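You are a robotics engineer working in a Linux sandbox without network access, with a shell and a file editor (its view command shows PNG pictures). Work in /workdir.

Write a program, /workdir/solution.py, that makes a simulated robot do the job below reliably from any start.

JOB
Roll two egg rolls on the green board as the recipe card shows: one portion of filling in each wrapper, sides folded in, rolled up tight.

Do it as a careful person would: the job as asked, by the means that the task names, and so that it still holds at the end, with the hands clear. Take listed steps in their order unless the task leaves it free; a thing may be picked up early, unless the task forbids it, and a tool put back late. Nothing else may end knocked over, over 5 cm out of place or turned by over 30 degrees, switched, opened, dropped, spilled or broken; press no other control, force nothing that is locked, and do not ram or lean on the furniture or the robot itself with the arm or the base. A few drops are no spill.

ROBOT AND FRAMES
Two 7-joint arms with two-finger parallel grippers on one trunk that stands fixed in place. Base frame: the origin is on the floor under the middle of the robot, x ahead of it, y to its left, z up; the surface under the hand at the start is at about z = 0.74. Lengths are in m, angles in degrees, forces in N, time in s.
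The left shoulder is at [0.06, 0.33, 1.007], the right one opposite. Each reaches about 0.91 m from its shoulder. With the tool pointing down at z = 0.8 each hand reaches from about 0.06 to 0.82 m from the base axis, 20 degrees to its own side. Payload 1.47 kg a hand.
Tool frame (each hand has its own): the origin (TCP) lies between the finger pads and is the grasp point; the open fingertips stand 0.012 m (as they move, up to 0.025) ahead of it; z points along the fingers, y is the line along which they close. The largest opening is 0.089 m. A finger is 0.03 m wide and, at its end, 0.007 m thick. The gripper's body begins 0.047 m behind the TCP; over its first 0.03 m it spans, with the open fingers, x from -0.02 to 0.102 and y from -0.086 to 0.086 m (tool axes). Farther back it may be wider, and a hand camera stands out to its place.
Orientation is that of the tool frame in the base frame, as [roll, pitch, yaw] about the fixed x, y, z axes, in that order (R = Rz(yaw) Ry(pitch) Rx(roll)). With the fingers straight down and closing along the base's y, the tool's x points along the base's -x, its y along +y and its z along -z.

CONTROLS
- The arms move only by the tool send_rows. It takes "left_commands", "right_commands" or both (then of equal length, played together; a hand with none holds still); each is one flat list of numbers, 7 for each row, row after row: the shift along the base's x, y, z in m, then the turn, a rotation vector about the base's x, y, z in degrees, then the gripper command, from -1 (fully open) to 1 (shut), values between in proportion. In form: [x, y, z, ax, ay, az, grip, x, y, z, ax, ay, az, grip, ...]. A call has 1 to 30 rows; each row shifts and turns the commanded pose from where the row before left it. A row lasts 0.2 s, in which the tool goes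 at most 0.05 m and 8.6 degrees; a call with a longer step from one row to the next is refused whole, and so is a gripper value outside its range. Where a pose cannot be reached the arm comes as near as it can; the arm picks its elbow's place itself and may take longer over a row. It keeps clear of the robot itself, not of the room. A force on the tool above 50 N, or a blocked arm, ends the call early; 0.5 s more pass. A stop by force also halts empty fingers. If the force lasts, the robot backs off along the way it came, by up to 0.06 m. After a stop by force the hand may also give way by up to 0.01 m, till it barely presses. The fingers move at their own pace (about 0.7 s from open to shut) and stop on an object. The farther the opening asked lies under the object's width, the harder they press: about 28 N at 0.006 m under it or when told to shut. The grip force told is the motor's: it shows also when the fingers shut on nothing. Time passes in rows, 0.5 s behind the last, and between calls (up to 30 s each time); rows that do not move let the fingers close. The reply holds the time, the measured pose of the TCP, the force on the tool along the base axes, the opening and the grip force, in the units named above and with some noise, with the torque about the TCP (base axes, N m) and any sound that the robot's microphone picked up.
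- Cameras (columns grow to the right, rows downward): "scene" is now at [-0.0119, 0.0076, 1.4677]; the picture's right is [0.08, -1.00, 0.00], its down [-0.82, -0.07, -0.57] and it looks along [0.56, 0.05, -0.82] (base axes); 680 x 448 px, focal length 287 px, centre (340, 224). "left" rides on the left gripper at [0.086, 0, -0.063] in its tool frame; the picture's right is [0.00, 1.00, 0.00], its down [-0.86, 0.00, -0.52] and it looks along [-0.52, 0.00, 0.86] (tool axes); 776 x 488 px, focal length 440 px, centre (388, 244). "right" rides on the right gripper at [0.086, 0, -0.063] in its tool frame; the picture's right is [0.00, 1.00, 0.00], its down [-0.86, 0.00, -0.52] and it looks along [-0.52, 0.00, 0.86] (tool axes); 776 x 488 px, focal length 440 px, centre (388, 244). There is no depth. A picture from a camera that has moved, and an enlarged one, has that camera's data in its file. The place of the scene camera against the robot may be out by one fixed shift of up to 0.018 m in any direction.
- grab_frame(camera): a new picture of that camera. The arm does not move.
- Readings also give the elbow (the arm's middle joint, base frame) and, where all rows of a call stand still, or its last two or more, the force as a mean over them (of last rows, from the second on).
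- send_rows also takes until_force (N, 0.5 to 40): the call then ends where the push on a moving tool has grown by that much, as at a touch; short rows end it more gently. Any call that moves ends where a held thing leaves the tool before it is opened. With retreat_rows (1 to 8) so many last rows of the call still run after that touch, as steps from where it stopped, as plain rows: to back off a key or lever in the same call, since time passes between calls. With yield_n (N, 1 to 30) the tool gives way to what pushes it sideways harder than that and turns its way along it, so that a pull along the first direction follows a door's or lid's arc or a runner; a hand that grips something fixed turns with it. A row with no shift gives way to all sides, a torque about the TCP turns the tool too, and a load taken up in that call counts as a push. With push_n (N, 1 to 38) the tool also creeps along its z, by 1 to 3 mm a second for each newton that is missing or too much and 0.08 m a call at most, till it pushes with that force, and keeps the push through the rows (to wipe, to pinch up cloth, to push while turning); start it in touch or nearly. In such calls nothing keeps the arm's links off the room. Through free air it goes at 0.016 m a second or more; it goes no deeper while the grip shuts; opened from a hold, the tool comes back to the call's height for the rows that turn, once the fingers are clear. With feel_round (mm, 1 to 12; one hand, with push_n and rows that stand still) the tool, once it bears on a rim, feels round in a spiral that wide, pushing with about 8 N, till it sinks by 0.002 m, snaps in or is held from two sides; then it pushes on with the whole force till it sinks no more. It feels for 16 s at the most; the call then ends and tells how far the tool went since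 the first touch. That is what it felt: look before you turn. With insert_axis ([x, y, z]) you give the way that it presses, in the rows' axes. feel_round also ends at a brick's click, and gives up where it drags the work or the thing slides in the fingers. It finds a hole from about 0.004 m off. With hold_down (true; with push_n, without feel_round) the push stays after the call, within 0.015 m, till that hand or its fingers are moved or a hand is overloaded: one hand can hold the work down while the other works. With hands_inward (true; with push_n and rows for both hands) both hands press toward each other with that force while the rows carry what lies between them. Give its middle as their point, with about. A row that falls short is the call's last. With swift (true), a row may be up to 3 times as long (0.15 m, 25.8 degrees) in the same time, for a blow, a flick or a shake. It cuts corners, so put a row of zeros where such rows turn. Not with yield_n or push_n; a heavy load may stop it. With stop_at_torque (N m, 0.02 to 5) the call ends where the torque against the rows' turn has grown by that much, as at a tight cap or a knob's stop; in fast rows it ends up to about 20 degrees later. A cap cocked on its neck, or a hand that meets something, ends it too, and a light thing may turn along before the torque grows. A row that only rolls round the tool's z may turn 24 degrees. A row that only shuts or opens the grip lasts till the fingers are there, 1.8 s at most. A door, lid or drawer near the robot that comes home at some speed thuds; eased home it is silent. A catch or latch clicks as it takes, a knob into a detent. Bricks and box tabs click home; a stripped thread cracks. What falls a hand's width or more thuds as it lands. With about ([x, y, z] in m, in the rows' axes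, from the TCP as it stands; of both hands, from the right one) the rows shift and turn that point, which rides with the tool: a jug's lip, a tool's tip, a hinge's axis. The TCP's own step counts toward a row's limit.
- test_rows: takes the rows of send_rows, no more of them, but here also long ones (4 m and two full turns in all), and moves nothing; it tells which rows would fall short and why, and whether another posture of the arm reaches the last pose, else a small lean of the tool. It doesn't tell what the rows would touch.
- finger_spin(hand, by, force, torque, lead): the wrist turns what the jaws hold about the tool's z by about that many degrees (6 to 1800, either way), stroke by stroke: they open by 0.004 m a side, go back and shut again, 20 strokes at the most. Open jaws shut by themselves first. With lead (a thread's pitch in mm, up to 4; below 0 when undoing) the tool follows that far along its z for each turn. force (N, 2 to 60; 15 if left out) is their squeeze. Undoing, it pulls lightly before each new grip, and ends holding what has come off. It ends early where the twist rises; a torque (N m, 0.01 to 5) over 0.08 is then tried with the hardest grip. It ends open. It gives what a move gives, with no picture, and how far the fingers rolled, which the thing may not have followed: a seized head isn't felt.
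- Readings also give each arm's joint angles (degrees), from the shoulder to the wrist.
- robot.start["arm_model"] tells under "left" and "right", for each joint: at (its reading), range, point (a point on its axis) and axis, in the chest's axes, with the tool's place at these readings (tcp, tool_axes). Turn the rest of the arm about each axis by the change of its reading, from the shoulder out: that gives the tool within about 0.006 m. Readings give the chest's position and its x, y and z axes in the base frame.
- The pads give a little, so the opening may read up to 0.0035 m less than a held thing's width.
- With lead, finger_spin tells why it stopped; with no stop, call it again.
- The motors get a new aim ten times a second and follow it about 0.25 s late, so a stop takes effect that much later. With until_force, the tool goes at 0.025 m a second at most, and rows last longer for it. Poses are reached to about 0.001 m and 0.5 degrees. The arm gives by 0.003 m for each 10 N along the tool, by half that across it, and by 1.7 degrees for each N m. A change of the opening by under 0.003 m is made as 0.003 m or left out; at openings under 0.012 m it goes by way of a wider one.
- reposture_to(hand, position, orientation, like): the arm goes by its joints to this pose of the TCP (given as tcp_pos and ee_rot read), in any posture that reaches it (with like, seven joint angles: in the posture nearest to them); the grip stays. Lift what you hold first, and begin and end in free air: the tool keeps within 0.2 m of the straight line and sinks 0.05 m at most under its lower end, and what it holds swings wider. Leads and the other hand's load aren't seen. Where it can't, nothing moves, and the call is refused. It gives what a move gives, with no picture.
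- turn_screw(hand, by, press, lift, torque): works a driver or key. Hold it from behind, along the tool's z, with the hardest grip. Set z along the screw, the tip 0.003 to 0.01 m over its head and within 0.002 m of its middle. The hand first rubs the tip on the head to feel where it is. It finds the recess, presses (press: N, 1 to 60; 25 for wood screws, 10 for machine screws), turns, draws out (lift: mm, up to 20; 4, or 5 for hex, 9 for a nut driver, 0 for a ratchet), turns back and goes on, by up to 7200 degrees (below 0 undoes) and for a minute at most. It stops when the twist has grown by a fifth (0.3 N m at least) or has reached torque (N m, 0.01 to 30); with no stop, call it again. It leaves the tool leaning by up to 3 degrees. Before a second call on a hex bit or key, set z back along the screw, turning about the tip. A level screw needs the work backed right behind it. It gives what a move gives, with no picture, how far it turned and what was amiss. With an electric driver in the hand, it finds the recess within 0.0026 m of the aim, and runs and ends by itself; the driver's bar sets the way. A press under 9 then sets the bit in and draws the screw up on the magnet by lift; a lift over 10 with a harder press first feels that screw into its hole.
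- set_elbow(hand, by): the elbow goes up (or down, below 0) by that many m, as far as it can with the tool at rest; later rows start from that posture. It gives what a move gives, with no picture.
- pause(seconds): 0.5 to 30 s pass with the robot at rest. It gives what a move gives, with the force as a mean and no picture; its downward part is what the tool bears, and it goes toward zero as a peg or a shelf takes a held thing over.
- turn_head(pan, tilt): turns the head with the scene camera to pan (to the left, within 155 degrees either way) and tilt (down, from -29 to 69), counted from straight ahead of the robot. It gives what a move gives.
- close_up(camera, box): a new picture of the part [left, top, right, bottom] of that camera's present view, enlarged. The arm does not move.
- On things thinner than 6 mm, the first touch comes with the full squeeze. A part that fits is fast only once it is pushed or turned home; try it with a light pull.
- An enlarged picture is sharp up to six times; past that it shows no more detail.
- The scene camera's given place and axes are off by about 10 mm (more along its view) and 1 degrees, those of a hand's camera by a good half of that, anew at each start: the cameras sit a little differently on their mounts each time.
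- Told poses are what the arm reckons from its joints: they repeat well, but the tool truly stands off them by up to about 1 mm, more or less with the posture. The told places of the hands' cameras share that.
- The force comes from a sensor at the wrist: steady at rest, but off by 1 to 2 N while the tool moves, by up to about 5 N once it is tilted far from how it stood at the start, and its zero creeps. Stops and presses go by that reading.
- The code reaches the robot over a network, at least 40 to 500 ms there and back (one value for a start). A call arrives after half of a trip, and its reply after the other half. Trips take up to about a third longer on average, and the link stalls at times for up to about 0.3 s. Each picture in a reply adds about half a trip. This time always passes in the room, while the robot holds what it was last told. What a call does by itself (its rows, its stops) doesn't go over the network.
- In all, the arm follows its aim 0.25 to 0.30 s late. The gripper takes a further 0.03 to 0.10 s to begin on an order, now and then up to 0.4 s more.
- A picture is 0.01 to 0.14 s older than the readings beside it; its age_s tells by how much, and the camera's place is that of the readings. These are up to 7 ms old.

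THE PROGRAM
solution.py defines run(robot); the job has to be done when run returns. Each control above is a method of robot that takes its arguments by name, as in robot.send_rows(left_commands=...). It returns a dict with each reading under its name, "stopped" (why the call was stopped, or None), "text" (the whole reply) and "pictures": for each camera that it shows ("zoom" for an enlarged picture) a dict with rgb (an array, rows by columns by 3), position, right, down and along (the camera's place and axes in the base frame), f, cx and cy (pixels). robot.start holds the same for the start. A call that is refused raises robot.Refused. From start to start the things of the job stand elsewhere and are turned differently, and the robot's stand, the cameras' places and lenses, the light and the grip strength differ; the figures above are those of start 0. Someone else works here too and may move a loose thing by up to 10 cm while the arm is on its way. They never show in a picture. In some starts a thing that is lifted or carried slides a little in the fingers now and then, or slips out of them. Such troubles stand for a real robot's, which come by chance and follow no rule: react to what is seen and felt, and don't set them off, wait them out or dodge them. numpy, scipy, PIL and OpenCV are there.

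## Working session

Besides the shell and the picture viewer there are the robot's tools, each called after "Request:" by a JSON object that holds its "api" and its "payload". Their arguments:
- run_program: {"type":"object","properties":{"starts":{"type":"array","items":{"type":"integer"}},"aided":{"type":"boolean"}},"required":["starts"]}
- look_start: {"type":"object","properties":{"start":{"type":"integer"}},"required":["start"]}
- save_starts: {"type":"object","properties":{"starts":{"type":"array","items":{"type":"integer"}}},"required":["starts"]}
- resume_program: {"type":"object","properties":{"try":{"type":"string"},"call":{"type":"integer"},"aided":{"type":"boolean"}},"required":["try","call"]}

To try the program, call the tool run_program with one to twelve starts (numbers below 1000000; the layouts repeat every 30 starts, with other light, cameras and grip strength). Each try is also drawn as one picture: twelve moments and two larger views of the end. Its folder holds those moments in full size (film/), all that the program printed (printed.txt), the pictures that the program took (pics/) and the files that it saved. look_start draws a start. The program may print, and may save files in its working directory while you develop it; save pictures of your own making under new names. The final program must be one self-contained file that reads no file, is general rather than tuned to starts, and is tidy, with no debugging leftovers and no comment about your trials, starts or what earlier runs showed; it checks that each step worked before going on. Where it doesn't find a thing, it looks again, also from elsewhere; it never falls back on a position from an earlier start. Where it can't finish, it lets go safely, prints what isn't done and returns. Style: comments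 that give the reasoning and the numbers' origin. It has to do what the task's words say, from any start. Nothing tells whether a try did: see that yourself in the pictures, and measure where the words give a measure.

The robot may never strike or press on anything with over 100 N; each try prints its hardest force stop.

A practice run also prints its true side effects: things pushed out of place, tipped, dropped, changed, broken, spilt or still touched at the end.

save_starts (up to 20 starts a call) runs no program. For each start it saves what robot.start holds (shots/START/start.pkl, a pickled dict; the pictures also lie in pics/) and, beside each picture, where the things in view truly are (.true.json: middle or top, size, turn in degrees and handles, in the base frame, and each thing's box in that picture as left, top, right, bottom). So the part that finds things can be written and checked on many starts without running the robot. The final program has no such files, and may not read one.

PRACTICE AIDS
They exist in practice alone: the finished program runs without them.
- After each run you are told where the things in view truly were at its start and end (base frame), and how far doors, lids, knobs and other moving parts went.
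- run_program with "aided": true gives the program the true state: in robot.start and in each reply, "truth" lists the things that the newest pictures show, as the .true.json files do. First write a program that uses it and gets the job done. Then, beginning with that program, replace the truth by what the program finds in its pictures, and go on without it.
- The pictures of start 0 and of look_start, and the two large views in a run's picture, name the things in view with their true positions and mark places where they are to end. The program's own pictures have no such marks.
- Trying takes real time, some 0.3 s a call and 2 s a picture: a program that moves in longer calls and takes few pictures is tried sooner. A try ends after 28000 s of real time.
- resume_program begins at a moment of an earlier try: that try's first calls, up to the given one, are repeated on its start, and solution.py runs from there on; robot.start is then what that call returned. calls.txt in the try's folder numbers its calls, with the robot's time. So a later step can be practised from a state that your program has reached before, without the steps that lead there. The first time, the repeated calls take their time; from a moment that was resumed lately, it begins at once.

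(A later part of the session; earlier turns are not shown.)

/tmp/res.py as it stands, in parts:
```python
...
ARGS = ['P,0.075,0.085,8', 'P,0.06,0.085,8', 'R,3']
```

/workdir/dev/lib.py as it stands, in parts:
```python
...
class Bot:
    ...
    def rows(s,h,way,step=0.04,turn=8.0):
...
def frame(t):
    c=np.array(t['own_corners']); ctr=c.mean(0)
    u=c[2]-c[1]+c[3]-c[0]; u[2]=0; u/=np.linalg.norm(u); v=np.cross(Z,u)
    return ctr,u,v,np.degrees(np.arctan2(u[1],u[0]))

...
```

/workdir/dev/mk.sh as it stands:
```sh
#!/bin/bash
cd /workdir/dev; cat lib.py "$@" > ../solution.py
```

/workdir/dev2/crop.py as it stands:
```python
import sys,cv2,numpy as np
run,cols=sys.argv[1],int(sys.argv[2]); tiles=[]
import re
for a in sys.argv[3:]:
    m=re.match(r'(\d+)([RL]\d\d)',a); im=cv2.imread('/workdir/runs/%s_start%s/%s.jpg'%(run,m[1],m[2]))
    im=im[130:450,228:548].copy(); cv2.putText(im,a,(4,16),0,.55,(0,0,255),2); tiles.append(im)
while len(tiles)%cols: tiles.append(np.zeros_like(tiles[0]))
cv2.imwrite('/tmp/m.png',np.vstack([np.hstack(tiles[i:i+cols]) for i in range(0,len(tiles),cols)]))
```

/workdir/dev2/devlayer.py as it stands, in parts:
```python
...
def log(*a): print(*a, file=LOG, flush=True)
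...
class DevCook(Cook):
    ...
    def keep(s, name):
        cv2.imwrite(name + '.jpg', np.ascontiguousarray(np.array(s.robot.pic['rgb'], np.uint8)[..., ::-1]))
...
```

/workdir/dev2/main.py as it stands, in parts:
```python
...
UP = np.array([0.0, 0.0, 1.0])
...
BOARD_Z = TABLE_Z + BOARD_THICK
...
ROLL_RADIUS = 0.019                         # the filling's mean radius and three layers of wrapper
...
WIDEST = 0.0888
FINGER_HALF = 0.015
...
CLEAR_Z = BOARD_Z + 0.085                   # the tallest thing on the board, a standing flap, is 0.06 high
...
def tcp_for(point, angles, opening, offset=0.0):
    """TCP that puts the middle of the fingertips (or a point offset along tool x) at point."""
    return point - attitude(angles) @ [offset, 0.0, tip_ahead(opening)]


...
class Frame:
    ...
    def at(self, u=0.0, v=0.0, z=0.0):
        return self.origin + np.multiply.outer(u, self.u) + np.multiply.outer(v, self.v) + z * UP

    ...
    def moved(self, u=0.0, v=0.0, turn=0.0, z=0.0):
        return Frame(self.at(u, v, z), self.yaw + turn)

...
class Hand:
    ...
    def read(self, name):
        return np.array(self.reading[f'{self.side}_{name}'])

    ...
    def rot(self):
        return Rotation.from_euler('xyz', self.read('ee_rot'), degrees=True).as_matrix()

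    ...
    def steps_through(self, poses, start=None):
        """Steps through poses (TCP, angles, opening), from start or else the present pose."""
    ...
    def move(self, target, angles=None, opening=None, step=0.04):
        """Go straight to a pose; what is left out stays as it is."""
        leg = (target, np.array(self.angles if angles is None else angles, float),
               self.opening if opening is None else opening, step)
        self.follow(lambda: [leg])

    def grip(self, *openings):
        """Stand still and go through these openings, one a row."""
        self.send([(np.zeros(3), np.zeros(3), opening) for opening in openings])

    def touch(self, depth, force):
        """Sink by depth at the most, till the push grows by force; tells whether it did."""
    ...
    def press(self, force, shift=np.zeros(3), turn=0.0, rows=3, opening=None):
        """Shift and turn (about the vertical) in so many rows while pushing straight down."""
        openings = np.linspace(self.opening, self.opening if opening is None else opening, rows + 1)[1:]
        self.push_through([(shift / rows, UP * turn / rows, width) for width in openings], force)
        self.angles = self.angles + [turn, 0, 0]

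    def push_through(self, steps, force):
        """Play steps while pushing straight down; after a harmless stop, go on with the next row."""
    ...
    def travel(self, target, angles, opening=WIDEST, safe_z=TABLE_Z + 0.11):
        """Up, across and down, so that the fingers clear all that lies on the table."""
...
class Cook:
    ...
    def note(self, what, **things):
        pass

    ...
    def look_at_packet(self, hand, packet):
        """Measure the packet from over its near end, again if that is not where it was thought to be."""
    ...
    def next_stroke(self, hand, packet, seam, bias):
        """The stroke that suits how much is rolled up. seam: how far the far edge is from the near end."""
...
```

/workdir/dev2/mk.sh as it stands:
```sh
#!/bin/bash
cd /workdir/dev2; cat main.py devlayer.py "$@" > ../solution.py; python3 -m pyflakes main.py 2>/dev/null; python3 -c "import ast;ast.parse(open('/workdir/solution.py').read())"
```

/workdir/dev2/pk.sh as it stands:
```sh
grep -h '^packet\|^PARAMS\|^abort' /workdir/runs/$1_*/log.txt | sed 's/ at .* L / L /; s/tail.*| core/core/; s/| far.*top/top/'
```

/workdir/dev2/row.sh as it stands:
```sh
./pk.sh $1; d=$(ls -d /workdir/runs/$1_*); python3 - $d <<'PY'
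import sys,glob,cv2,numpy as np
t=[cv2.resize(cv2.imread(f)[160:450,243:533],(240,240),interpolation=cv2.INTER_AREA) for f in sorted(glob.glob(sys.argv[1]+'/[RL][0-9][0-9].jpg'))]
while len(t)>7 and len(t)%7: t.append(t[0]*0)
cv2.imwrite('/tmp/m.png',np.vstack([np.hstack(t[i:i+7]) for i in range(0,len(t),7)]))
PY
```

View /tmp/m.png

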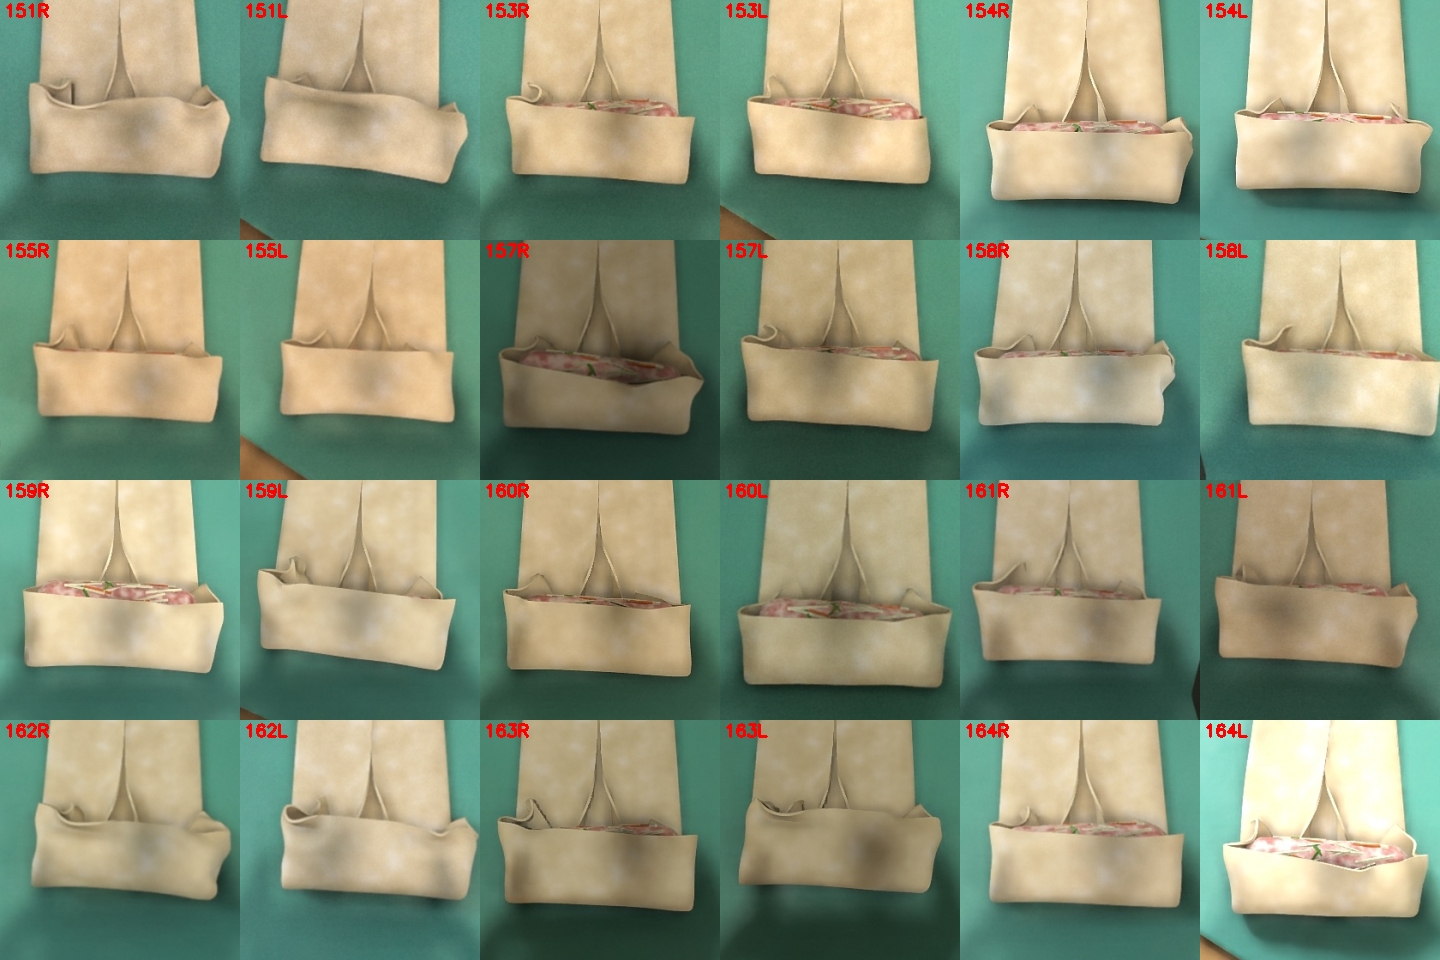

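```bash
cd /workdir/dev2 && head -30 x_a.py x_b.py x_c.py x_f.py x_g.py x_k.py x_p.py x_r.py x_t.py | cut -c1-220; grep -n FRONT_GAP main_v*.py | grep = | cut -c1-160; grep -rn "FRONT_GAP *=" /workdir/dev/*.py | head
```

```text
==> x_a.py <==
class X(DevCook):
    def __init__(s, robot):
        super().__init__(robot)
        rng = np.random.default_rng(int(np.array(robot.start['pictures']['scene']['rgb']).sum()) + 3)
        opts = dict(nose=[6, 10], F=[10, 14], l1=[-.001, -.004], l2=[0, -.004], l3=[-.003, -.007])
        flips = {k: rng.integers(2) for k in opts}
        s.P = [{k: v[(flips[k] + i) % 2] for k, v in opts.items()} for i in range(2)]
    def roll_up(s, packet, room):
        s.p = s.P[s.index]; s.strokes = 0; log('PARAMS', s.p)
        return super().roll_up(packet, room)
    def next_stroke(s, hand, packet, bias):
        p = s.p; s.strokes += 1
        if s.strokes > 5: raise GiveUp('stroke limit')
        if packet.pink is not None and len(packet.pink) > 200:
            core = np.percentile(packet.pink[:, 0], 95) - 0.011
            log('STROKE flip %.3f bias %.3f' % (core, bias))
            return s.stroke(hand, packet.frame.moved(u=core + bias), 0.036, p['l1'], 0.066, p['nose'], p['F'])
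        core = 0.027 if packet.length > 0.12 else 0.025
        advance = min(0.076, packet.length - core + 0.012)
        log('STROKE on %.3f bias %.3f' % (advance, bias))
        return s.stroke(hand, packet.frame.moved(u=core + bias), 0.048, p['l2'] if packet.length > 0.12 else p['l3'], advance, p['nose'], p['F'])
COOK = X

==> x_b.py <==
class X(DevCook):
    def __init__(s, robot):
        super().__init__(robot)
        rng = np.random.default_rng(int(np.array(robot.start['pictures']['scene']['rgb']).sum()) + 5)
        g, n = rng.permutation(3), rng.permutation(3)
        s.P = [dict(gap=[.021, .027, .034][g[i]], nose=[11, 16, 21][n[i]]) for i in range(2)]
    def front_gap(s, index): return s.P[index]['gap']
    def roll_up(s, packet, room):
        s.p = s.P[s.index]; s.strokes = 0; log('PARAMS', s.p)
        return super().roll_up(packet, room)
    def next_stroke(s, hand, packet, seam, bias):
        p = s.p; s.strokes += 1
        if s.strokes > 5: raise GiveUp('stroke limit')
        if packet.pink is not None and len(packet.pink) > 200 and packet.length > 0.185:
            core = np.percentile(packet.pink[:, 0], 95) - 0.011
            log('STROKE flip %.3f bias %.3f' % (core, bias))
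            return s.stroke(hand, packet.frame.moved(u=core + bias), 0.036, -0.002, 0.064, (4, 15), 12)
        core = 0.026
        advance = min(0.076, seam - core + 0.004)
        log('STROKE on %.3f bias %.3f' % (advance, bias))
        return s.stroke(hand, packet.frame.moved(u=core + bias), 0.048, 0.002, advance, (p['nose'],) * 2, 12)
COOK = X

==> x_c.py <==
class X(DevCook):
    def __init__(s, robot):
        super().__init__(robot)
        rng = np.random.default_rng()
        g, n, k = rng.permutation(2), rng.permutation(2), rng.permutation(2)
        s.P = [dict(second=[(12, 14), (18, 18)][n[i]], pace=[0.0025, 0.005][k[i]], lead=[-0.001, -0.004][g[i]]) for i in range(2)]
    def roll_up(s, packet, room):
        s.p = s.P[s.index]; log('PARAMS', s.p)
        return super().roll_up(packet, room)
COOK = X

==> x_f.py <==
def run(robot):
    r = robot.pause(seconds=0.5); r['arm_model'] = {'left': {'point': [[0.06, 0.33, 0]]}, 'right': {'point': [[0.06, -0.33, 0]]}}
    spy = Spy(robot); spy.start = r
    c = DevCook(spy); hand = c.hands[0]; hand.angles = np.array([10., -15, 0]); tiles = []; out = []
    todo = iter(TRIALS)
    for centre in ([0.42, 0.052], [0.377, 0.298]):
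        sheet = Frame([*centre, c.z], 10)
        for side in (-1, 1):
            inside, height, u = next(todo)
            c.look_flat(hand, sheet); w = c.near('wrapper', sheet.origin); k = np.array(w['own_corners'])
            a, b = (k[1], k[2]) if side < 0 else (k[0], k[3])
            edge = Frame(np.r_[((a + b) / 2)[:2], c.z], np.degrees(np.arctan2(*(b - a)[1::-1]))).moved(u)
            c.note = lambda what, **k: out.append('w%.1f' % (1000 * hand.read('width')))
            c.pinch_and_fold(hand, edge, side, inside, height)
            c.look_flat(hand, sheet); w = c.near('wrapper', sheet.origin); k = np.array(w['own_corners'])
            a, b = (k[1], k[2]) if side < 0 else (k[0], k[3])
            out.append('%s: near %d far %d;' % ((inside, height, u), 1000 * side * sheet.local(a)[1], 1000 * side * sheet.local(b)[1]))
        tiles.append(np.array(spy.pic['rgb'], np.uint8)[20:420, 220:560, ::-1])
    print(*out); cv2.imwrite('m.png', np.hstack(tiles))

==> x_g.py <==
class X(DevCook):
    def work(s):
        s.find_board(); s.calibrate(s.hands[1], 0); hand = s.hands[1]
        for k in range(12):
            lead = s.next_lead() if k == 0 else goal
            f = s.hover(hand, lead)
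            goal = s.sheets[0].moved(u=-0.08 + 0.06 * (k % 2), turn=10 * (k % 3))
            log('CARRY'); s.carry(hand, f, goal)
            hand.look(); t = s.near('pork', hand.pos)
            print(t and (r3(goal.local(np.array(t['centre'])) * 1000, 0), t['tilt']), end='; ')
COOK = X

==> x_k.py <==
D=[20,20,5,110,0,55,30]; F=[15,50,50,135,-135,100,148]
def run(robot):
    c=Cook(robot)
    def show(tag,h): print(tag,h.reading.get('time'),r3(h.read('joint angles'),0),'E',r3(h.read('elbow'),2),r3(h.pos))
    def rep(tag,h,p,ang,like):
        try:
            h.reading=robot.reposture_to(hand=h.side,position=list(p),orientation=Rotation.from_matrix(attitude(ang)).as_euler('xyz',degrees=True).tolist(),like=like)
            h.angles=np.array(ang,float); h.parked=False; show(tag,h); print('    ',h.reading['text'][:150].replace('\n',' '))
        except robot.Refused as e: print(tag,'refused',e)
    for h in c.hands: h.park(); show('park',h)
    h=c.hands[1]
    h.move(np.array([.36,0,.95]),(0,0,0)); show('porch',h)
    rep('direct',h,[.36,0,.95],(0,-72,0),F)
    h.move(np.array([.36,0,.95]),(0,-72,0)); show('flat',h)
    rep('null',h,[.36,0,.95],(0,-72,0),F)
    for x,y,z,p in ((.28,0,.84,-80),(.4,0,.84,-80),(.4,0,.92,-50),(.45,.1,.84,-80),(.7,.1,.86,-80),(.6,.1,.92,-50),(.45,-.07,.84,-80),(.3,.15,.84,-80),(.36,0,.95,-72),(.36,0,.95,0)):
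        try: h.move(np.array([x,y,z]),(0,p,0)); show('at %s'%p,h)
        except GiveUp as e: print(e); show('fail',h)
    rep('out',h,[.36,0,.95],(0,0,0),[-10,30,60,130,-30,70,60])
    h.move(np.array([.36,0,.95]),(0,-72,0)); show('flat',h)
    h.move(np.array([.36,0,.95]),(0,0,0)); show('down',h)
    h.park(); show('park',h)
    h.move(np.array([.36,0,.95]),(0,0,0)); show('porch',h)
    h.move(np.array([.36,0,.95]),(0,-72,0)); show('flat',h)

==> x_p.py <==
def run(robot):
    r = robot.pause(seconds=0.5)
    a = np.array(robot.grab_frame(camera='left')['pictures']['left']['rgb'], np.uint8)[..., ::-1]
    print(r['left_joint angles'])
    cv2.imwrite('m.png', cv2.resize(a, None, fx=.7, fy=.7))

==> x_r.py <==
def run(robot):
    r = robot.pause(seconds=0.5); r['arm_model'] = {'left': {'point': [[0.06, 0.33, 0]]}, 'right': {'point': [[0.06, -0.33, 0]]}}
    spy = Spy(robot); spy.start = r
    c = DevCook(spy); c.z = 0.7523
    hand = min(c.hands, key=lambda h: abs(h.pos[1])); hand.flat = True; hand.angles = np.zeros(3)
    fc0, yaw, fv = min(STATES, key=lambda s: np.linalg.norm(np.array(s[0]) - hand.pos))[1:]
    spy.grab_frame(camera=hand.side)
    ahead = hand.pos + hand.rot[:, 2] * [0.05, 0.05, 0]
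    w = c.near('wrapper', np.r_[ahead[:2], 0.76]); far = np.array(w['own_corners'])[2:].mean(0)
    core = Frame(np.r_[far[:2], c.z], yaw).moved(-fc0, -fv); c.board = core
    V = dict(lead=0.002, advance=0.05, noses=(8, 12), force=12, opening=0.065, pace=0.0011, part=8); V.update(VARIANT)
    rows = []
    def state():
        spy.grab_frame(camera=hand.side); p = hand.pos
        t, w = c.near('pork', p), c.near('wrapper', p)
        fu = core.local(np.array(w['own_corners'])[2:].mean(0))[0] if w else np.nan
        return 't%s,c%d,s%.0f' % (t['tilt'], 1000 * core.local(np.array(t['centre']))[0], 1000 * (fu - fc0)) if t else 's%.0f' % (1000 * (fu - fc0))
    def note(what, **k):
        if what == 'free': c.free = hand.read('contact_force')
        if what == 'stroke':
            F = hand.read('contact_force') - c.free
            rows.append('%d/%d:%s' % (-100 * (F @ core.u) / max(F[2], 1), F[2], state()))
    c.note = note
    try:
        getattr(c, V.pop('how', 'stroke'))(hand, core.moved(u=V.pop('bias', 0)), 0.048, **V)
    except GiveUp as e: print(e)
    print(VARIANT, ' '.join(rows), 'end', state())

==> x_t.py <==
def run(robot):
    print(robot.start['text'][:600])
    for rows,kw in (([0.002,0,0,0,0,0,-0.46]*4,{}),([0.002,0,0,0,0,0,-0.46]*4,dict(push_n=8.,insert_axis=[0,0,-1])),([0,0,-0.002,0,0,0,-0.46]*3,{})):
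        print(robot.test_rows(left_commands=rows)['text'][:500])
        r=robot.send_rows(left_commands=rows,**kw); print('>>',r['stopped'],r['text'][:900])
main_v1.py:16:FRONT_GAP = 0.035
main_v1.py:728:            core = np.mean(np.percentile(packet.pink[:, 0], [5, 95])) if packet.pink is not None else packet.length - SHEET + FRONT_GAP
main_v2.py:18:FRONT_GAP = 0.034
main_v3.py:18:FRONT_GAP = 0.034
main_v4.py:18:FRONT_GAP = 0.027
main_v5.py:18:FRONT_GAP = 0.0265
main_v5.py:635:            goal = sheet.moved(u=FRONT_GAP - SHEET / 2)
main_v6.py:18:FRONT_GAP = 0.0265
main_v6.py:635:            goal = sheet.moved(u=FRONT_GAP - SHEET / 2)
```

```bash
cd /workdir/dev2 && python3 crop.py 074 4 159R04 159R06 159R08 159L04 153L04 153L06 153L07 153L09 157R04 160L05 160L06 164L04; grep -v '^   \.' /workdir/runs/074_start153/log.txt | sed -n '/== L/,$p' | grep '^stroke\|^packet\|^abort' | cut -c1-110
```

```text
packet #211 L01 at [-0.101, 0.127] yaw -6.3 L 0.207 W 0.106 tail -0.001 pink [0.01, 0.034] n885
packet #232 L02 at [-0.13, 0.04] yaw 22.2 L 0.212 W 0.104 tail -0.000 pink [0.014, 0.037] n957
stroke #237 tcp -0.017 z 0.0247 F -2.1 1.4 12.3 contact -0.004 (0.013) side 0.005
stroke #238 tcp 0.023 z 0.0262 F -2.5 0.7 12.8 contact 0.016 (-0.006) side -0.015
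stroke #239 tcp 0.064 z 0.0221 F 0.6 -0.6 10.0 contact 0.035 (-0.029) side -0.004
stroke #240 tcp 0.100 z 0.0138 F -4.3 0.5 12.3 contact 0.050 (-0.050) side 0.005
packet #244 L03 at [-0.091, 0.066] yaw 18.8 L 0.168 W 0.118 tail 0.002 pink [0.04, 0.051] n671
stroke #249 tcp -0.015 z 0.0285 F 0.2 0.8 8.6 contact -0.013 (0.002) side 0.010
stroke #250 tcp 0.025 z 0.0278 F -0.7 2.1 12.7 contact 0.013 (-0.012) side 0.000
stroke #251 tcp 0.064 z 0.0209 F 1.3 2.0 9.6 contact 0.037 (-0.027) side 0.001
stroke #252 tcp 0.100 z 0.0176 F -5.0 -0.2 13.3 contact 0.054 (-0.046) side 0.003
stroke #253 tcp 0.121 z 0.0194 F -4.0 0.2 16.5 contact 0.071 (-0.050) side 0.004
packet #257 L04 at [-0.015, 0.095] yaw 18.8 L 0.114 W 0.120 tail 0.004
packet #268 L05 at [-0.044, 0.092] yaw 18.0 L 0.115 W 0.120 tail 0.005
stroke #273 tcp -0.019 z 0.0277 F -3.8 0.1 10.2 contact -0.002 (0.017) side 0.012
stroke #274 tcp 0.020 z 0.0279 F -5.9 -0.5 13.9 contact 0.036 (0.016) side 0.010
abort #274 done=4 sliding=True
stroke #274 tcp 0.020 z 0.0279 F -5.9 -0.5 13.9 contact 0.036 (0.016) side 0.010
packet #278 L06 at [-0.01, 0.106] yaw 17.0 L 0.116 W 0.119 tail 0.004
packet #289 L07 at [-0.044, 0.093] yaw 18.9 L 0.115 W 0.119 tail 0.004
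stroke #294 tcp -0.018 z 0.0298 F -2.2 1.1 9.5 contact 0.002 (0.021) side 0.013
stroke #295 tcp 0.023 z 0.0327 F -1.9 1.4 16.0 contact 0.028 (0.005) side 0.001
stroke #296 tcp 0.061 z 0.0279 F 1.4 1.0 6.1 contact 0.064 (0.003) side -0.012
stroke #297 tcp 0.098 z 0.0208 F -4.9 1.2 13.1 contact 0.059 (-0.039) side -0.000
stroke #298 tcp 0.118 z 0.0202 F -5.6 -0.4 14.4 contact 0.079 (-0.039) side 0.001
packet #302 L08 at [0.008, 0.119] yaw 16.1 L 0.081 W 0.120 tail 0.001
packet #313 L09 at [-0.014, 0.109] yaw 18.0 L 0.081 W 0.120 tail 0.001
stroke #318 tcp -0.017 z 0.0352 F -1.1 1.1 8.6 contact 0.000 (0.017) side 0.001
stroke #319 tcp 0.021 z 0.0302 F -1.6 1.8 9.9 contact 0.028 (0.007) side -0.021
stroke #320 tcp 0.058 z 0.0267 F -1.7 0.2 9.3 contact 0.038 (-0.020) side -0.018
stroke #321 tcp 0.097 z 0.0270 F -2.5 0.4 17.1 contact 0.050 (-0.047) side 0.003
stroke #322 tcp 0.107 z 0.0268 F 0.3 0.1 13.3 contact 0.056 (-0.052) side -0.005
packet #326 L10 at [0.029, 0.128] yaw 18.0 L 0.054 W 0.126 tail -0.000
packet #328 L11 at [0.053, -0.176] yaw -8.4 L 0.053 W 0.128 tail 0.001
```

View /tmp/m.png

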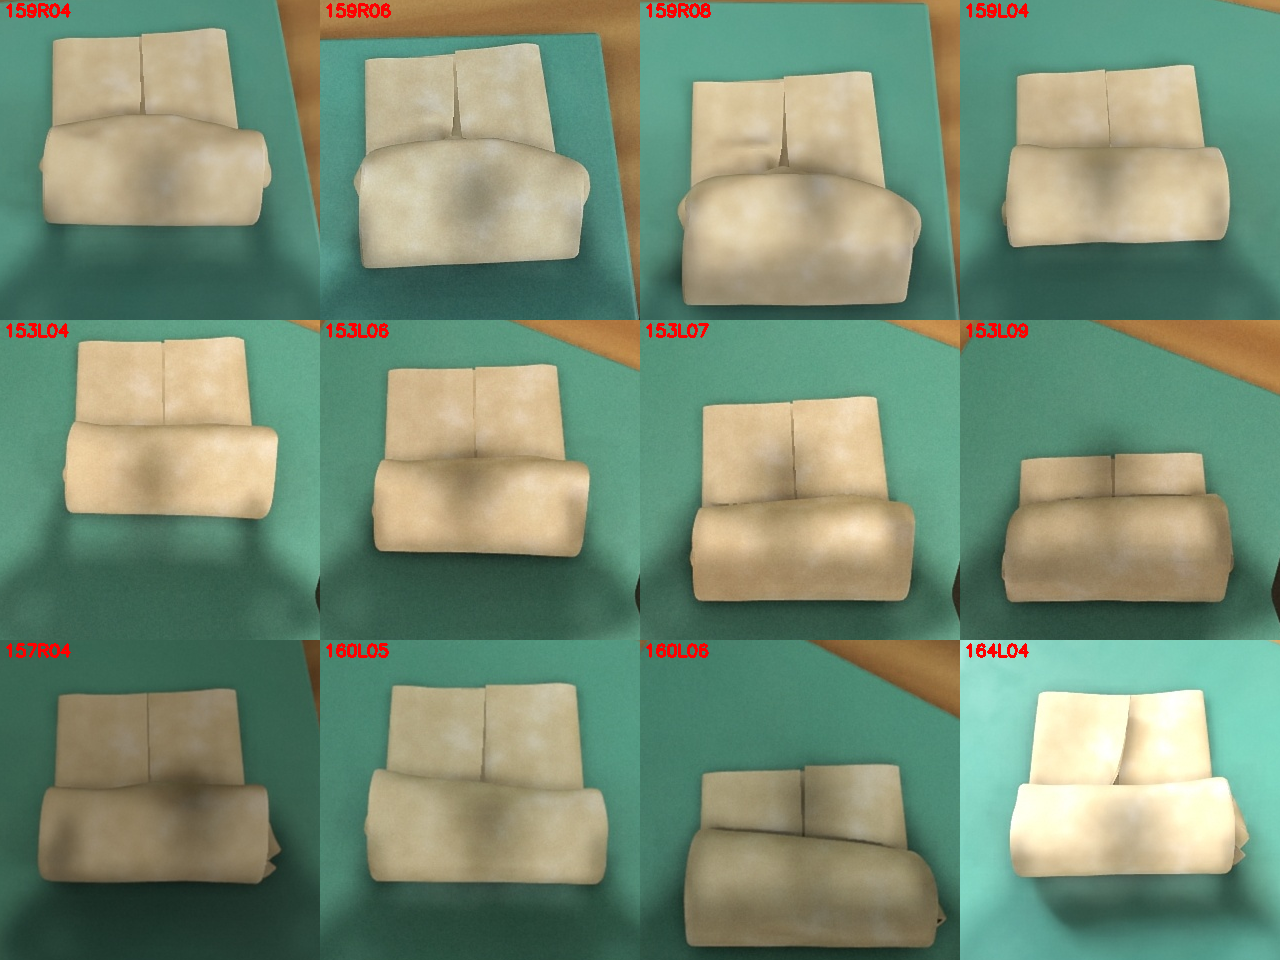

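```bash
cd /workdir/dev2 && cat > e4.py <<'EOF'
def experiment(s, h, p):
    s.watch = False
    for a in ARGS:
        k, *v = a.split(','); v = list(map(float, v)); log('PARAMS', a)
        if k == 'S':
            rolled, _ = s.next_stroke(h, p, p.length, v[0])
            p.frame, p.length = p.frame.moved(u=rolled / 2), p.length - rolled / 2
            p = s.look_at_packet(h, p)
EOF
python3 r.py 074 159 R04 e4.py S,0.010 S,0.004 S,0
grep -h '^stroke\|^packet\|^abort' /workdir/runs/074_*/log.txt | python3 -c "
import sys,re
L=None;first=False;rows=[]
for l in sys.stdin:
    if l.startswith('packet'):
        n=float(re.search(r' L (\S+)',l)[1])
        if L and z is not None: rows.append((L,z,c,n))
        L=n;z=None
    elif l.startswith('stroke') and z is None: z=float(re.search(r' z (\S+)',l)[1]); c=float(re.search(r'\((\S+)\)',l)[1])
for r in sorted(rows):
    if 0.075<r[0]<0.18: print('%d z%.1f c%d->%d'%(r[0]*1000,r[1]*1000,r[2]*1000,r[3]*1000),end=' | ')
"
```

```text
try 074_start159 call 129
81 z35.2 c17->54 | 89 z33.2 c14->56 | 89 z35.5 c13->53 | 94 z32.9 c20->54 | 94 z33.8 c12->52 | 96 z32.5 c17->50 | 97 z32.8 c11->53 | 97 z34.5 c11->48 | 98 z32.1 c19->54 | 98 z32.9 c19->53 | 99 z31.8 c15->54 | 99 z32.0 c9->52 | 99 z32.2 c15->57 | 99 z33.2 c8->55 | 100 z31.5 c30->52 | 100 z32.3 c16->54 | 100 z32.9 c10->55 | 101 z31.5 c15->54 | 103 z32.3 c21->53 | 104 z31.0 c13->56 | 106 z32.1 c16->52 | 108 z33.9 c9->52 | 111 z31.1 c19->89 | 111 z31.4 c22->51 | 115 z27.7 c17->116 | 115 z29.8 c21->81 | 118 z26.1 c18->124 | 124 z19.8 c-79->126 | 126 z19.6 c-82->127 | 126 z19.6 c-77->126 | 126 z19.9 c-69->126 | 127 z18.9 c-78->127 | 127 z19.1 c-82->127 | 127 z19.5 c-80->127 | 127 z19.9 c-84->127 | 127 z20.1 c-88->122 | 145 z28.3 c12->89 | 155 z27.8 c9->96 | 155 z30.2 c11->94 |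 156 z29.0 c11->94 | 156 z32.0 c22->146 | 158 z29.5 c15->98 | 161 z28.8 c14->103 | 161 z28.9 c14->101 | 162 z28.8 c17->99 | 163 z27.8 c16->99 | 163 z28.2 c16->100 | 163 z28.4 c1->98 | 163 z28.8 c18->99 | 163 z28.8 c20->99 | 163 z30.1 c22->100 | 163 z30.4 c16->97 | 164 z28.6 c18->116 | 164 z28.7 c12->97 | 164 z28.9 c21->106 | 165 z28.3 c18->104 | 166 z29.4 c11->100 | 168 z28.5 c2->114 | 168 z29.0 c14->111 | 169 z29.4 c12->111 | 171 z29.6 c22->108 | 
```

Request:
{"api": "resume_program", "payload": {"try": "074_start159", "call": 129, "aided": true}}

```text
start 159: the program ran to its end; ended at 326 s after 39 calls; force stops 0; side effects: none; picture: runs/076_start159/film.png
truly, at the start (base frame, m): square wrapper middle [0.516, 0.345, 0.753], its own corners [[0.425, 0.467, 0.753], [0.394, 0.255, 0.753], [0.607, 0.223, 0.753], [0.638, 0.436, 0.753]], 100% lying open; square wrapper middle [0.48, 0.098, 0.753], its own corners [[0.389, 0.22, 0.753], [0.358, 0.007, 0.753], [0.57, -0.024, 0.753], [0.602, 0.189, 0.753]], 100% lying open; pork filling portion middle [0.513, -0.214, 0.756], turned -110.0 degrees; pork filling portion middle [0.579, -0.238, 0.756], turned -110.0 degrees; square filling dish middle [0.546, -0.226, 0.746], turned -110.0 degrees; green rolling board middle [0.498, 0.222, 0.746], turned -98.0 degrees; mini egg roll middle [0.44, -0.46, 0.757], turned 0.0 degrees; mini egg roll middle [0.56, -0.46, 0.757], turned 0.0 degrees
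truly, at the end (base frame, m): square wrapper middle [0.516, 0.345, 0.753], its own corners [[0.425, 0.467, 0.753], [0.394, 0.255, 0.753], [0.607, 0.223, 0.753], [0.638, 0.436, 0.753]], 100% lying open; square wrapper middle [0.601, 0.025, 0.768], its own corners [[0.602, 0.088, 0.789], [0.575, -0.045, 0.781], [0.635, 0.021, 0.752], [0.634, 0.025, 0.752]], 18% lying open; pork filling portion middle [0.436, 0.355, 0.765], turned -99.0 degrees; mini egg roll middle [0.44, -0.512, 0.757], turned 0.0 degrees; mini egg roll middle [0.44, -0.564, 0.757], turned 0.0 degrees; mini egg roll middle [0.44, -0.46, 0.757], turned 0.0 degrees; mini egg roll middle [0.44, -0.616, 0.757], turned 0.0 degrees; small baking sheet middle [0.5, -0.538, 0.745], turned -90.0 degrees; mini egg roll middle [0.56, -0.512, 0.757], turned 0.0 degrees; mini egg roll middle [0.56, -0.564, 0.757], turned 0.0 degrees; mini egg roll middle [0.56, -0.46, 0.757], turned 0.0 degrees; mini egg roll middle [0.56, -0.616, 0.757], turned 0.0 degrees
```

```bash
cd /workdir/dev2 && ./row.sh 076; grep '^stroke' /workdir/runs/076*/log.txt
```

```text
packet #1 R01 L 0.116 W 0.123 tail 0.005 top 0.045 open 0.3
PARAMS S,0.010
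packet #14 R02 L 0.073 W 0.139 tail 0.001 top 0.039 open 0.2
PARAMS S,0.004
packet #26 R03 L 0.028 W 0.130 tail 0.004 top 0.039 open 0.18
PARAMS S,0
packet #36 R04 L 0.027 W 0.130 tail 0.006 top 0.038 open 0.18
stroke #6 tcp -0.018 z 0.0292 F -1.1 -1.0 10.8 contact 0.002 (0.020) side -0.005
stroke #7 tcp 0.020 z 0.0301 F -4.0 -1.4 15.3 contact 0.017 (-0.003) side -0.008
stroke #8 tcp 0.062 z 0.0267 F 1.2 -0.2 7.2 contact 0.048 (-0.014) side 0.014
stroke #9 tcp 0.097 z 0.0170 F -3.4 -0.8 9.0 contact 0.057 (-0.040) side -0.001
stroke #10 tcp 0.116 z 0.0156 F -5.2 -0.2 13.5 contact 0.075 (-0.040) side 0.000
stroke #19 tcp -0.016 z 0.0318 F 1.4 -0.9 8.3 contact 0.003 (0.019) side 0.003
stroke #20 tcp 0.019 z 0.0272 F -3.8 -2.1 12.6 contact 0.015 (-0.004) side -0.003
stroke #21 tcp 0.058 z 0.0194 F -1.2 -0.2 2.9 contact -0.007 (-0.065) side 0.006
stroke #22 tcp 0.085 z 0.0162 F -4.8 -1.1 13.0 contact 0.036 (-0.049) side 0.000
stroke #31 tcp -0.016 z 0.0308 F 0.3 -0.9 8.8 contact -0.004 (0.011) side -0.029
stroke #32 tcp 0.004 z 0.0291 F -0.8 -1.1 11.5 contact 0.013 (0.008) side -0.029
```

View /tmp/m.png

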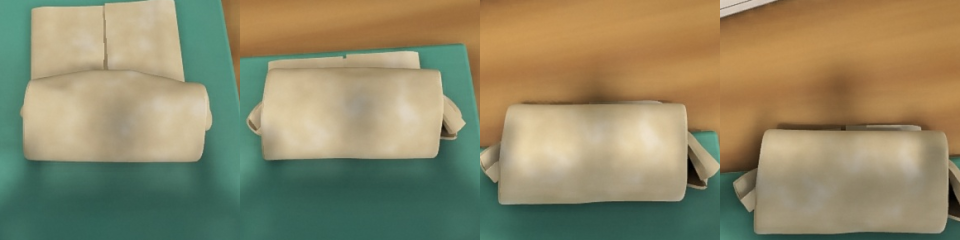

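```bash
cd /workdir/dev2 && cat > e5.py <<'EOF'
def stroke2(self, hand, core, top, lead, advance, noses, pace, opening=0.065, force=12, wide=0.068, gather=None, end=None):
    def pose(rolled):
        nose = np.radians(np.interp(rolled, [0, advance], noses))
        angles = np.array([core.yaw, np.degrees(nose) - 90, 0])
        turned = np.arcsin(lead / ROLL_RADIUS) + rolled / ROLL_RADIUS
        contact = min(turned, nose)
        unwound = ROLL_RADIUS * (turned - contact)
        tip = core.at(rolled + ROLL_RADIUS * np.sin(contact) + unwound * np.cos(nose), 0,
                      top + ROLL_RADIUS * (np.cos(contact) - 1) - unwound * np.sin(nose))
        o = opening if end is None else np.interp(rolled, [0, advance], [opening, end])
        return tcp_for(tip, angles, o, -FINGER_HALF), angles, o
    def height():
        return (hand.tip - FINGER_HALF * hand.rot[:, 0])[2] - BOARD_Z
    poses = [pose(rolled) for rolled in np.linspace(0, advance, int(advance / pace) + 2)]
    steps = hand.steps_through(poses[1:], poses[0])
    angles = poses[0][1]
    hand.travel(tcp_for(core.at(lead, 0, 0.068), angles, WIDEST, -FINGER_HALF), angles, safe_z=CLEAR_Z)
    hand.grip(WIDEST, WIDEST, WIDEST)
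    free = hand.read('contact_force')
    self.note('free', hand=hand)
    if wide < 0.068: hand.move(tcp_for(core.at(lead, 0, wide), angles, WIDEST, -FINGER_HALF), step=0.006)
    if gather: 
        for o in np.linspace(WIDEST, gather, 5)[1:]: hand.move(tcp_for(core.at(lead, 0, wide), angles, o, -FINGER_HALF), opening=o)
    hand.move(poses[0][0], opening=opening, step=0.006)
    hand.touch(height() - 0.016, 2.5)
    hand.press(force + free[2], rows=2)
    if SHOTS: self.keep2(hand)
    done, part = 0, round(0.02 / pace)
    while done < len(steps):
        self.note('stroke', hand=hand, frame=core, height=height())
        hand.push_through(steps[done:done + part], force + free[2])
        done = min(done + part, len(steps))
        if SHOTS: self.keep2(hand)
    self.note('stroke', hand=hand, frame=core, height=height())
    hand.angles = poses[done][1]
    hand.move(hand.pos + 0.016 * UP, step=0.002)
    return advance * done / len(steps), 0
SHOTS = False
def keep2(s, hand):
    s.robot.grab_frame(camera=hand.side); s.shot = getattr(s, 'shot', 0) + 1; s.keep('S%02d' % s.shot)
DevCook.keep2 = keep2
def experiment(s, h, p):
    global SHOTS
    s.watch = False
    for a in ARGS:
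        k, *v = a.split(','); log('PARAMS', a)
        kw = {x.split('=')[0]: float(x.split('=')[1]) for x in v}
        if k == 'V': SHOTS = True; continue
        core = np.percentile(p.pink[:, 0], 95) - 0.012 if p.pink is not None else 0.028 if p.length > 0.135 else 0.024
        f = p.frame.moved(u=core + kw.pop('bias', 0))
        d = dict(F=dict(top=0.036, lead=-0.001, advance=np.pi * ROLL_RADIUS, n0=8, n1=15, pace=0.002),
                 S=dict(top=0.048, lead=0, advance=0.069, n0=12, n1=14, pace=0.0025),
                 T=dict(top=0.048, lead=-0.002, advance=np.clip(p.length - core + 0.004, 0.01, 0.069), n0=10, n1=14, pace=0.005))[k]
        d.update(kw); d['noses'] = d.pop('n0'), d.pop('n1')
        rolled, _ = stroke2(s, h, f, **d)
        p.frame, p.length = p.frame.moved(u=rolled / 2), p.length - rolled / 2
        p = s.look_at_packet(h, p)
EOF
grep -h '^packet' /workdir/runs/074_start{157,164,160,153}/log.txt | grep '[RL]02' | cut -c1-60
python3 r.py 074 159 R02 e5.py V F S
```

```text
packet #92 R02 at [-0.13, -0.157] yaw -1.4 L 0.211 W 0.104 t
packet #208 L02 at [-0.137, 0.082] yaw 13.6 L 0.210 W 0.104 
packet #104 R02 at [-0.13, -0.166] yaw 2.8 L 0.211 W 0.104 t
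packet #187 L02 at [-0.131, 0.02] yaw 32.0 L 0.212 W 0.105 t
packet #94 R02 at [-0.091, -0.166] yaw -5.3 L 0.212 W 0.104 
packet #191 L02 at [-0.096, 0.04] yaw 20.6 L 0.211 W 0.104 t
packet #149 R02 at [-0.129, -0.166] yaw -7.2 L 0.211 W 0.104
packet #232 L02 at [-0.13, 0.04] yaw 22.2 L 0.212 W 0.104 ta
try 074_start159 call 104
```

Request:
{"api": "resume_program", "payload": {"try": "074_start159", "call": 104, "aided": true}}

```text
start 159: the program ran to its end; ended at 271 s after 38 calls; force stops 0; side effects: none; picture: runs/077_start159/film.png
truly, at the start (base frame, m): square wrapper middle [0.516, 0.345, 0.753], its own corners [[0.425, 0.467, 0.753], [0.394, 0.255, 0.753], [0.607, 0.223, 0.753], [0.638, 0.436, 0.753]], 100% lying open; square wrapper middle [0.48, 0.098, 0.753], its own corners [[0.389, 0.22, 0.753], [0.358, 0.007, 0.753], [0.57, -0.024, 0.753], [0.602, 0.189, 0.753]], 100% lying open; pork filling portion middle [0.513, -0.214, 0.756], turned -110.0 degrees; pork filling portion middle [0.579, -0.238, 0.756], turned -110.0 degrees; square filling dish middle [0.546, -0.226, 0.746], turned -110.0 degrees; green rolling board middle [0.498, 0.222, 0.746], turned -98.0 degrees; mini egg roll middle [0.44, -0.46, 0.757], turned 0.0 degrees; mini egg roll middle [0.56, -0.46, 0.757], turned 0.0 degrees
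truly, at the end (base frame, m): square wrapper middle [0.516, 0.345, 0.753], its own corners [[0.425, 0.467, 0.753], [0.394, 0.255, 0.753], [0.607, 0.223, 0.753], [0.638, 0.436, 0.753]], 100% lying open; square wrapper middle [0.507, 0.048, 0.764], its own corners [[0.495, 0.098, 0.757], [0.474, -0.018, 0.759], [0.581, 0.034, 0.755], [0.578, 0.036, 0.755]], 30% lying open; pork filling portion middle [0.436, 0.355, 0.765], turned -99.0 degrees; mini egg roll middle [0.44, -0.512, 0.757], turned 0.0 degrees; mini egg roll middle [0.44, -0.564, 0.757], turned 0.0 degrees; mini egg roll middle [0.44, -0.46, 0.757], turned 0.0 degrees; mini egg roll middle [0.44, -0.616, 0.757], turned 0.0 degrees; small baking sheet middle [0.5, -0.538, 0.745], turned -90.0 degrees; mini egg roll middle [0.56, -0.512, 0.757], turned 0.0 degrees; mini egg roll middle [0.56, -0.564, 0.757], turned 0.0 degrees; mini egg roll middle [0.56, -0.46, 0.757], turned 0.0 degrees; mini egg roll middle [0.56, -0.616, 0.757], turned 0.0 degrees
```

```bash
cd /workdir/dev2 && cat > shots.sh <<'EOF'
./pk.sh $1; d=$(ls -d /workdir/runs/$1_*); python3 - $d <<'PY'
import sys,glob,cv2,numpy as np
t=[cv2.resize(cv2.imread(f)[130:488,188:588],(300,268),interpolation=cv2.INTER_AREA) for f in sorted(glob.glob(sys.argv[1]+'/S[0-9][0-9].jpg'))]
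t+=[cv2.resize(cv2.imread(f)[160:450,226:550],(300,268),interpolation=cv2.INTER_AREA) for f in sorted(glob.glob(sys.argv[1]+'/R[0-9][0-9].jpg'))]
while len(t)%4: t.append(t[0]*0)
cv2.imwrite('/tmp/m.png',np.vstack([np.hstack(t[i:i+4]) for i in range(0,len(t),4)]))
PY
EOF
chmod +x shots.sh; ./shots.sh 077
```

```text
packet #1 R01 L 0.211 W 0.104 core [0.026, 0.0] skew -1 tilt 0 top 0.058 open 0.52 ears [[-0.006, 0.034, 0.058], [-0.009, -0.025, 0.056]]
PARAMS V
PARAMS F
packet #17 R02 L 0.163 W 0.123 core [0.035, 0.002] skew 0 tilt 152 top 0.037 open 0.41 ears [[0.015, 0.035, 0.005], [0.015, -0.062, 0.002]]
PARAMS S
packet #35 R03 L 0.118 W 0.130 tail 0.001 top 0.042 open 0.3
```

View /tmp/m.png

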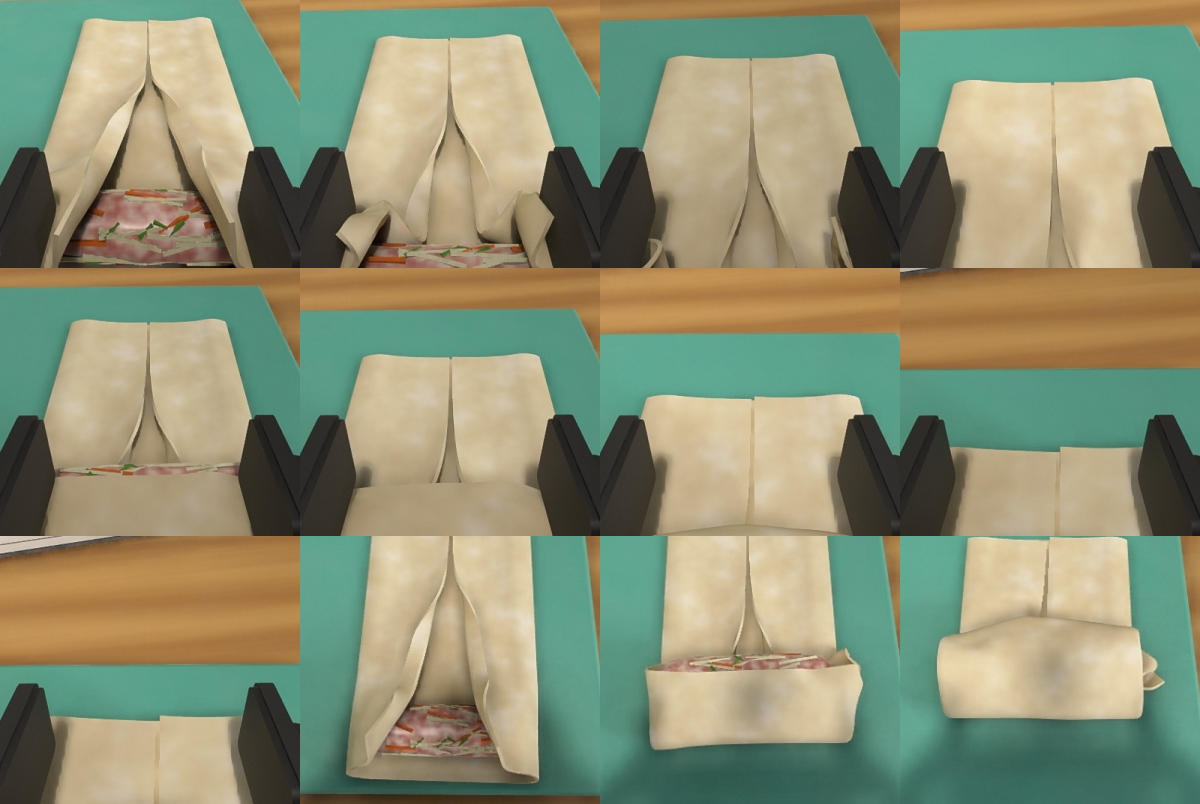

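```bash
cd /workdir/dev2 && python3 r.py 074 159 R02 e5.py V F,opening=0.044,wide=0.05 S,opening=0.044
```

```text
try 074_start159 call 104
```

Request:
{"api": "resume_program", "payload": {"try": "074_start159", "call": 104, "aided": true}}

```text
start 159: the program ran to its end; ended at 272 s after 39 calls; force stops 0; side effects: none; picture: runs/078_start159/film.png
truly, at the start (base frame, m): square wrapper middle [0.516, 0.345, 0.753], its own corners [[0.425, 0.467, 0.753], [0.394, 0.255, 0.753], [0.607, 0.223, 0.753], [0.638, 0.436, 0.753]], 100% lying open; square wrapper middle [0.48, 0.098, 0.753], its own corners [[0.389, 0.22, 0.753], [0.358, 0.007, 0.753], [0.57, -0.024, 0.753], [0.602, 0.189, 0.753]], 100% lying open; pork filling portion middle [0.513, -0.214, 0.756], turned -110.0 degrees; pork filling portion middle [0.579, -0.238, 0.756], turned -110.0 degrees; square filling dish middle [0.546, -0.226, 0.746], turned -110.0 degrees; green rolling board middle [0.498, 0.222, 0.746], turned -98.0 degrees; mini egg roll middle [0.44, -0.46, 0.757], turned 0.0 degrees; mini egg roll middle [0.56, -0.46, 0.757], turned 0.0 degrees
truly, at the end (base frame, m): square wrapper middle [0.516, 0.345, 0.753], its own corners [[0.425, 0.467, 0.753], [0.394, 0.255, 0.753], [0.607, 0.223, 0.753], [0.638, 0.436, 0.753]], 100% lying open; square wrapper middle [0.481, 0.051, 0.762], its own corners [[0.479, 0.082, 0.765], [0.447, 0.001, 0.764], [0.562, 0.04, 0.755], [0.562, 0.043, 0.755]], 33% lying open; pork filling portion middle [0.436, 0.355, 0.765], turned -99.0 degrees; mini egg roll middle [0.44, -0.512, 0.757], turned 0.0 degrees; mini egg roll middle [0.44, -0.564, 0.757], turned 0.0 degrees; mini egg roll middle [0.44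, -0.46, 0.757], turned 0.0 degrees; mini egg roll middle [0.44, -0.616, 0.757], turned 0.0 degrees; small baking sheet middle [0.5, -0.538, 0.745], turned -90.0 degrees; mini egg roll middle [0.56, -0.512, 0.757], turned 0.0 degrees; mini egg roll middle [0.56, -0.564, 0.757], turned 0.0 degrees; mini egg roll middle [0.56, -0.46, 0.757], turned 0.0 degrees; mini egg roll middle [0.56, -0.616, 0.757], turned 0.0 degrees
```

```bash
cd /workdir/dev2 && ./shots.sh 078; grep '^stroke' /workdir/runs/078*/log.txt
```

```text
packet #1 R01 L 0.211 W 0.104 core [0.026, 0.0] skew -1 tilt 0 top 0.058 open 0.52 ears [[-0.006, 0.034, 0.058], [-0.009, -0.025, 0.056]]
PARAMS V
PARAMS F,opening=0.044,wide=0.05
packet #18 R02 L 0.171 W 0.142 core [0.02, 0.007] skew -0 tilt 157 top 0.043 open 0.44 ears [[0.034, 0.031, 0.021], [0.026, -0.044, 0.035]]
PARAMS S,opening=0.044
packet #36 R03 L 0.129 W 0.133 tail 0.016 top 0.046 open 0.33
stroke #8 tcp -0.022 z 0.0250 F -1.9 -2.2 13.4 contact 0.000 (0.022) side -0.011
stroke #10 tcp 0.020 z 0.0255 F -0.0 0.2 12.0 contact 0.023 (0.003) side -0.005
stroke #12 tcp 0.060 z 0.0202 F 0.8 -1.1 9.6 contact 0.046 (-0.014) side 0.017
stroke #14 tcp 0.096 z 0.0126 F -4.5 -1.3 12.5 contact 0.052 (-0.044) side 0.006
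stroke #24 tcp -0.020 z 0.0281 F -0.1 0.7 6.9 contact 0.012 (0.032) side 0.010
stroke #26 tcp 0.020 z 0.0279 F -0.9 -0.5 11.5 contact 0.029 (0.009) side 0.007
stroke #28 tcp 0.061 z 0.0234 F 1.6 -1.0 9.2 contact 0.054 (-0.007) side 0.006
stroke #30 tcp 0.096 z 0.0176 F -4.4 -2.9 14.6 contact 0.061 (-0.035) side 0.014
stroke #32 tcp 0.118 z 0.0193 F -0.1 -1.0 11.6 contact 0.073 (-0.045) side 0.011
```

View /tmp/m.png

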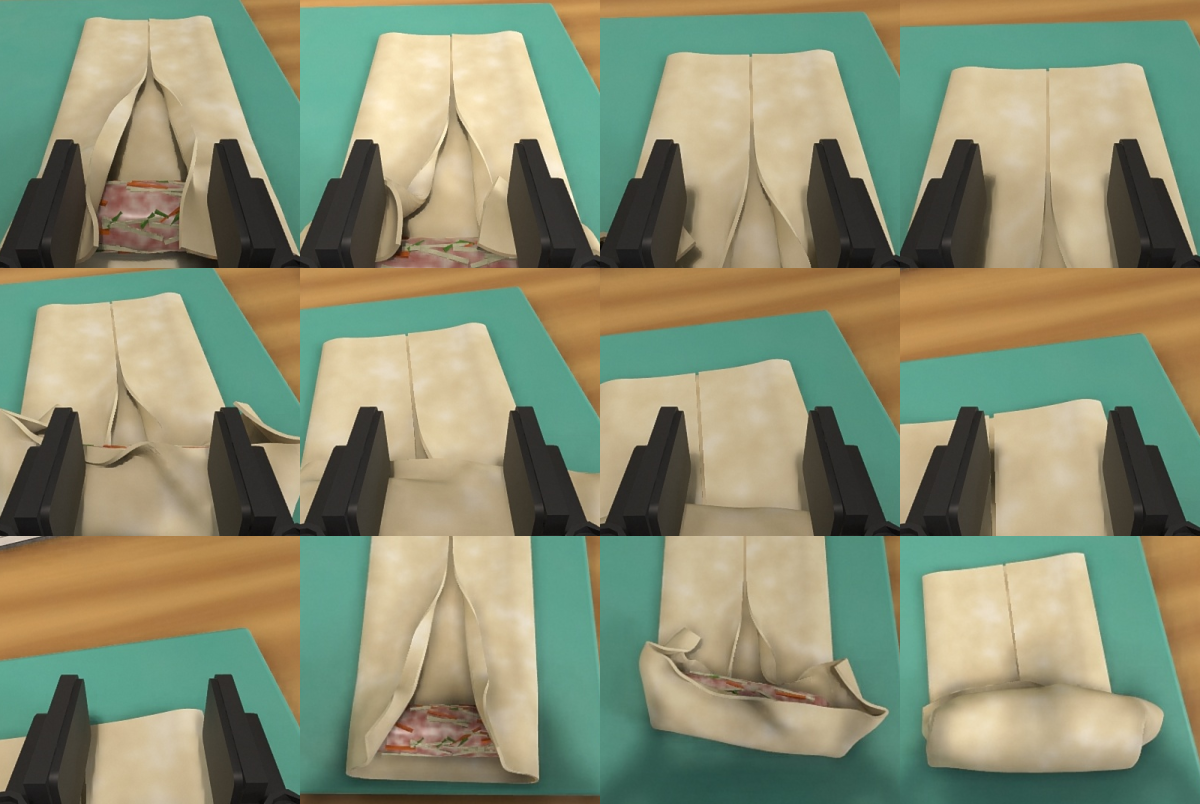

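```bash
cd /workdir/dev2 && python3 r.py 074 159 R02 e5.py F,opening=0.075 S
```

```text
try 074_start159 call 104
```

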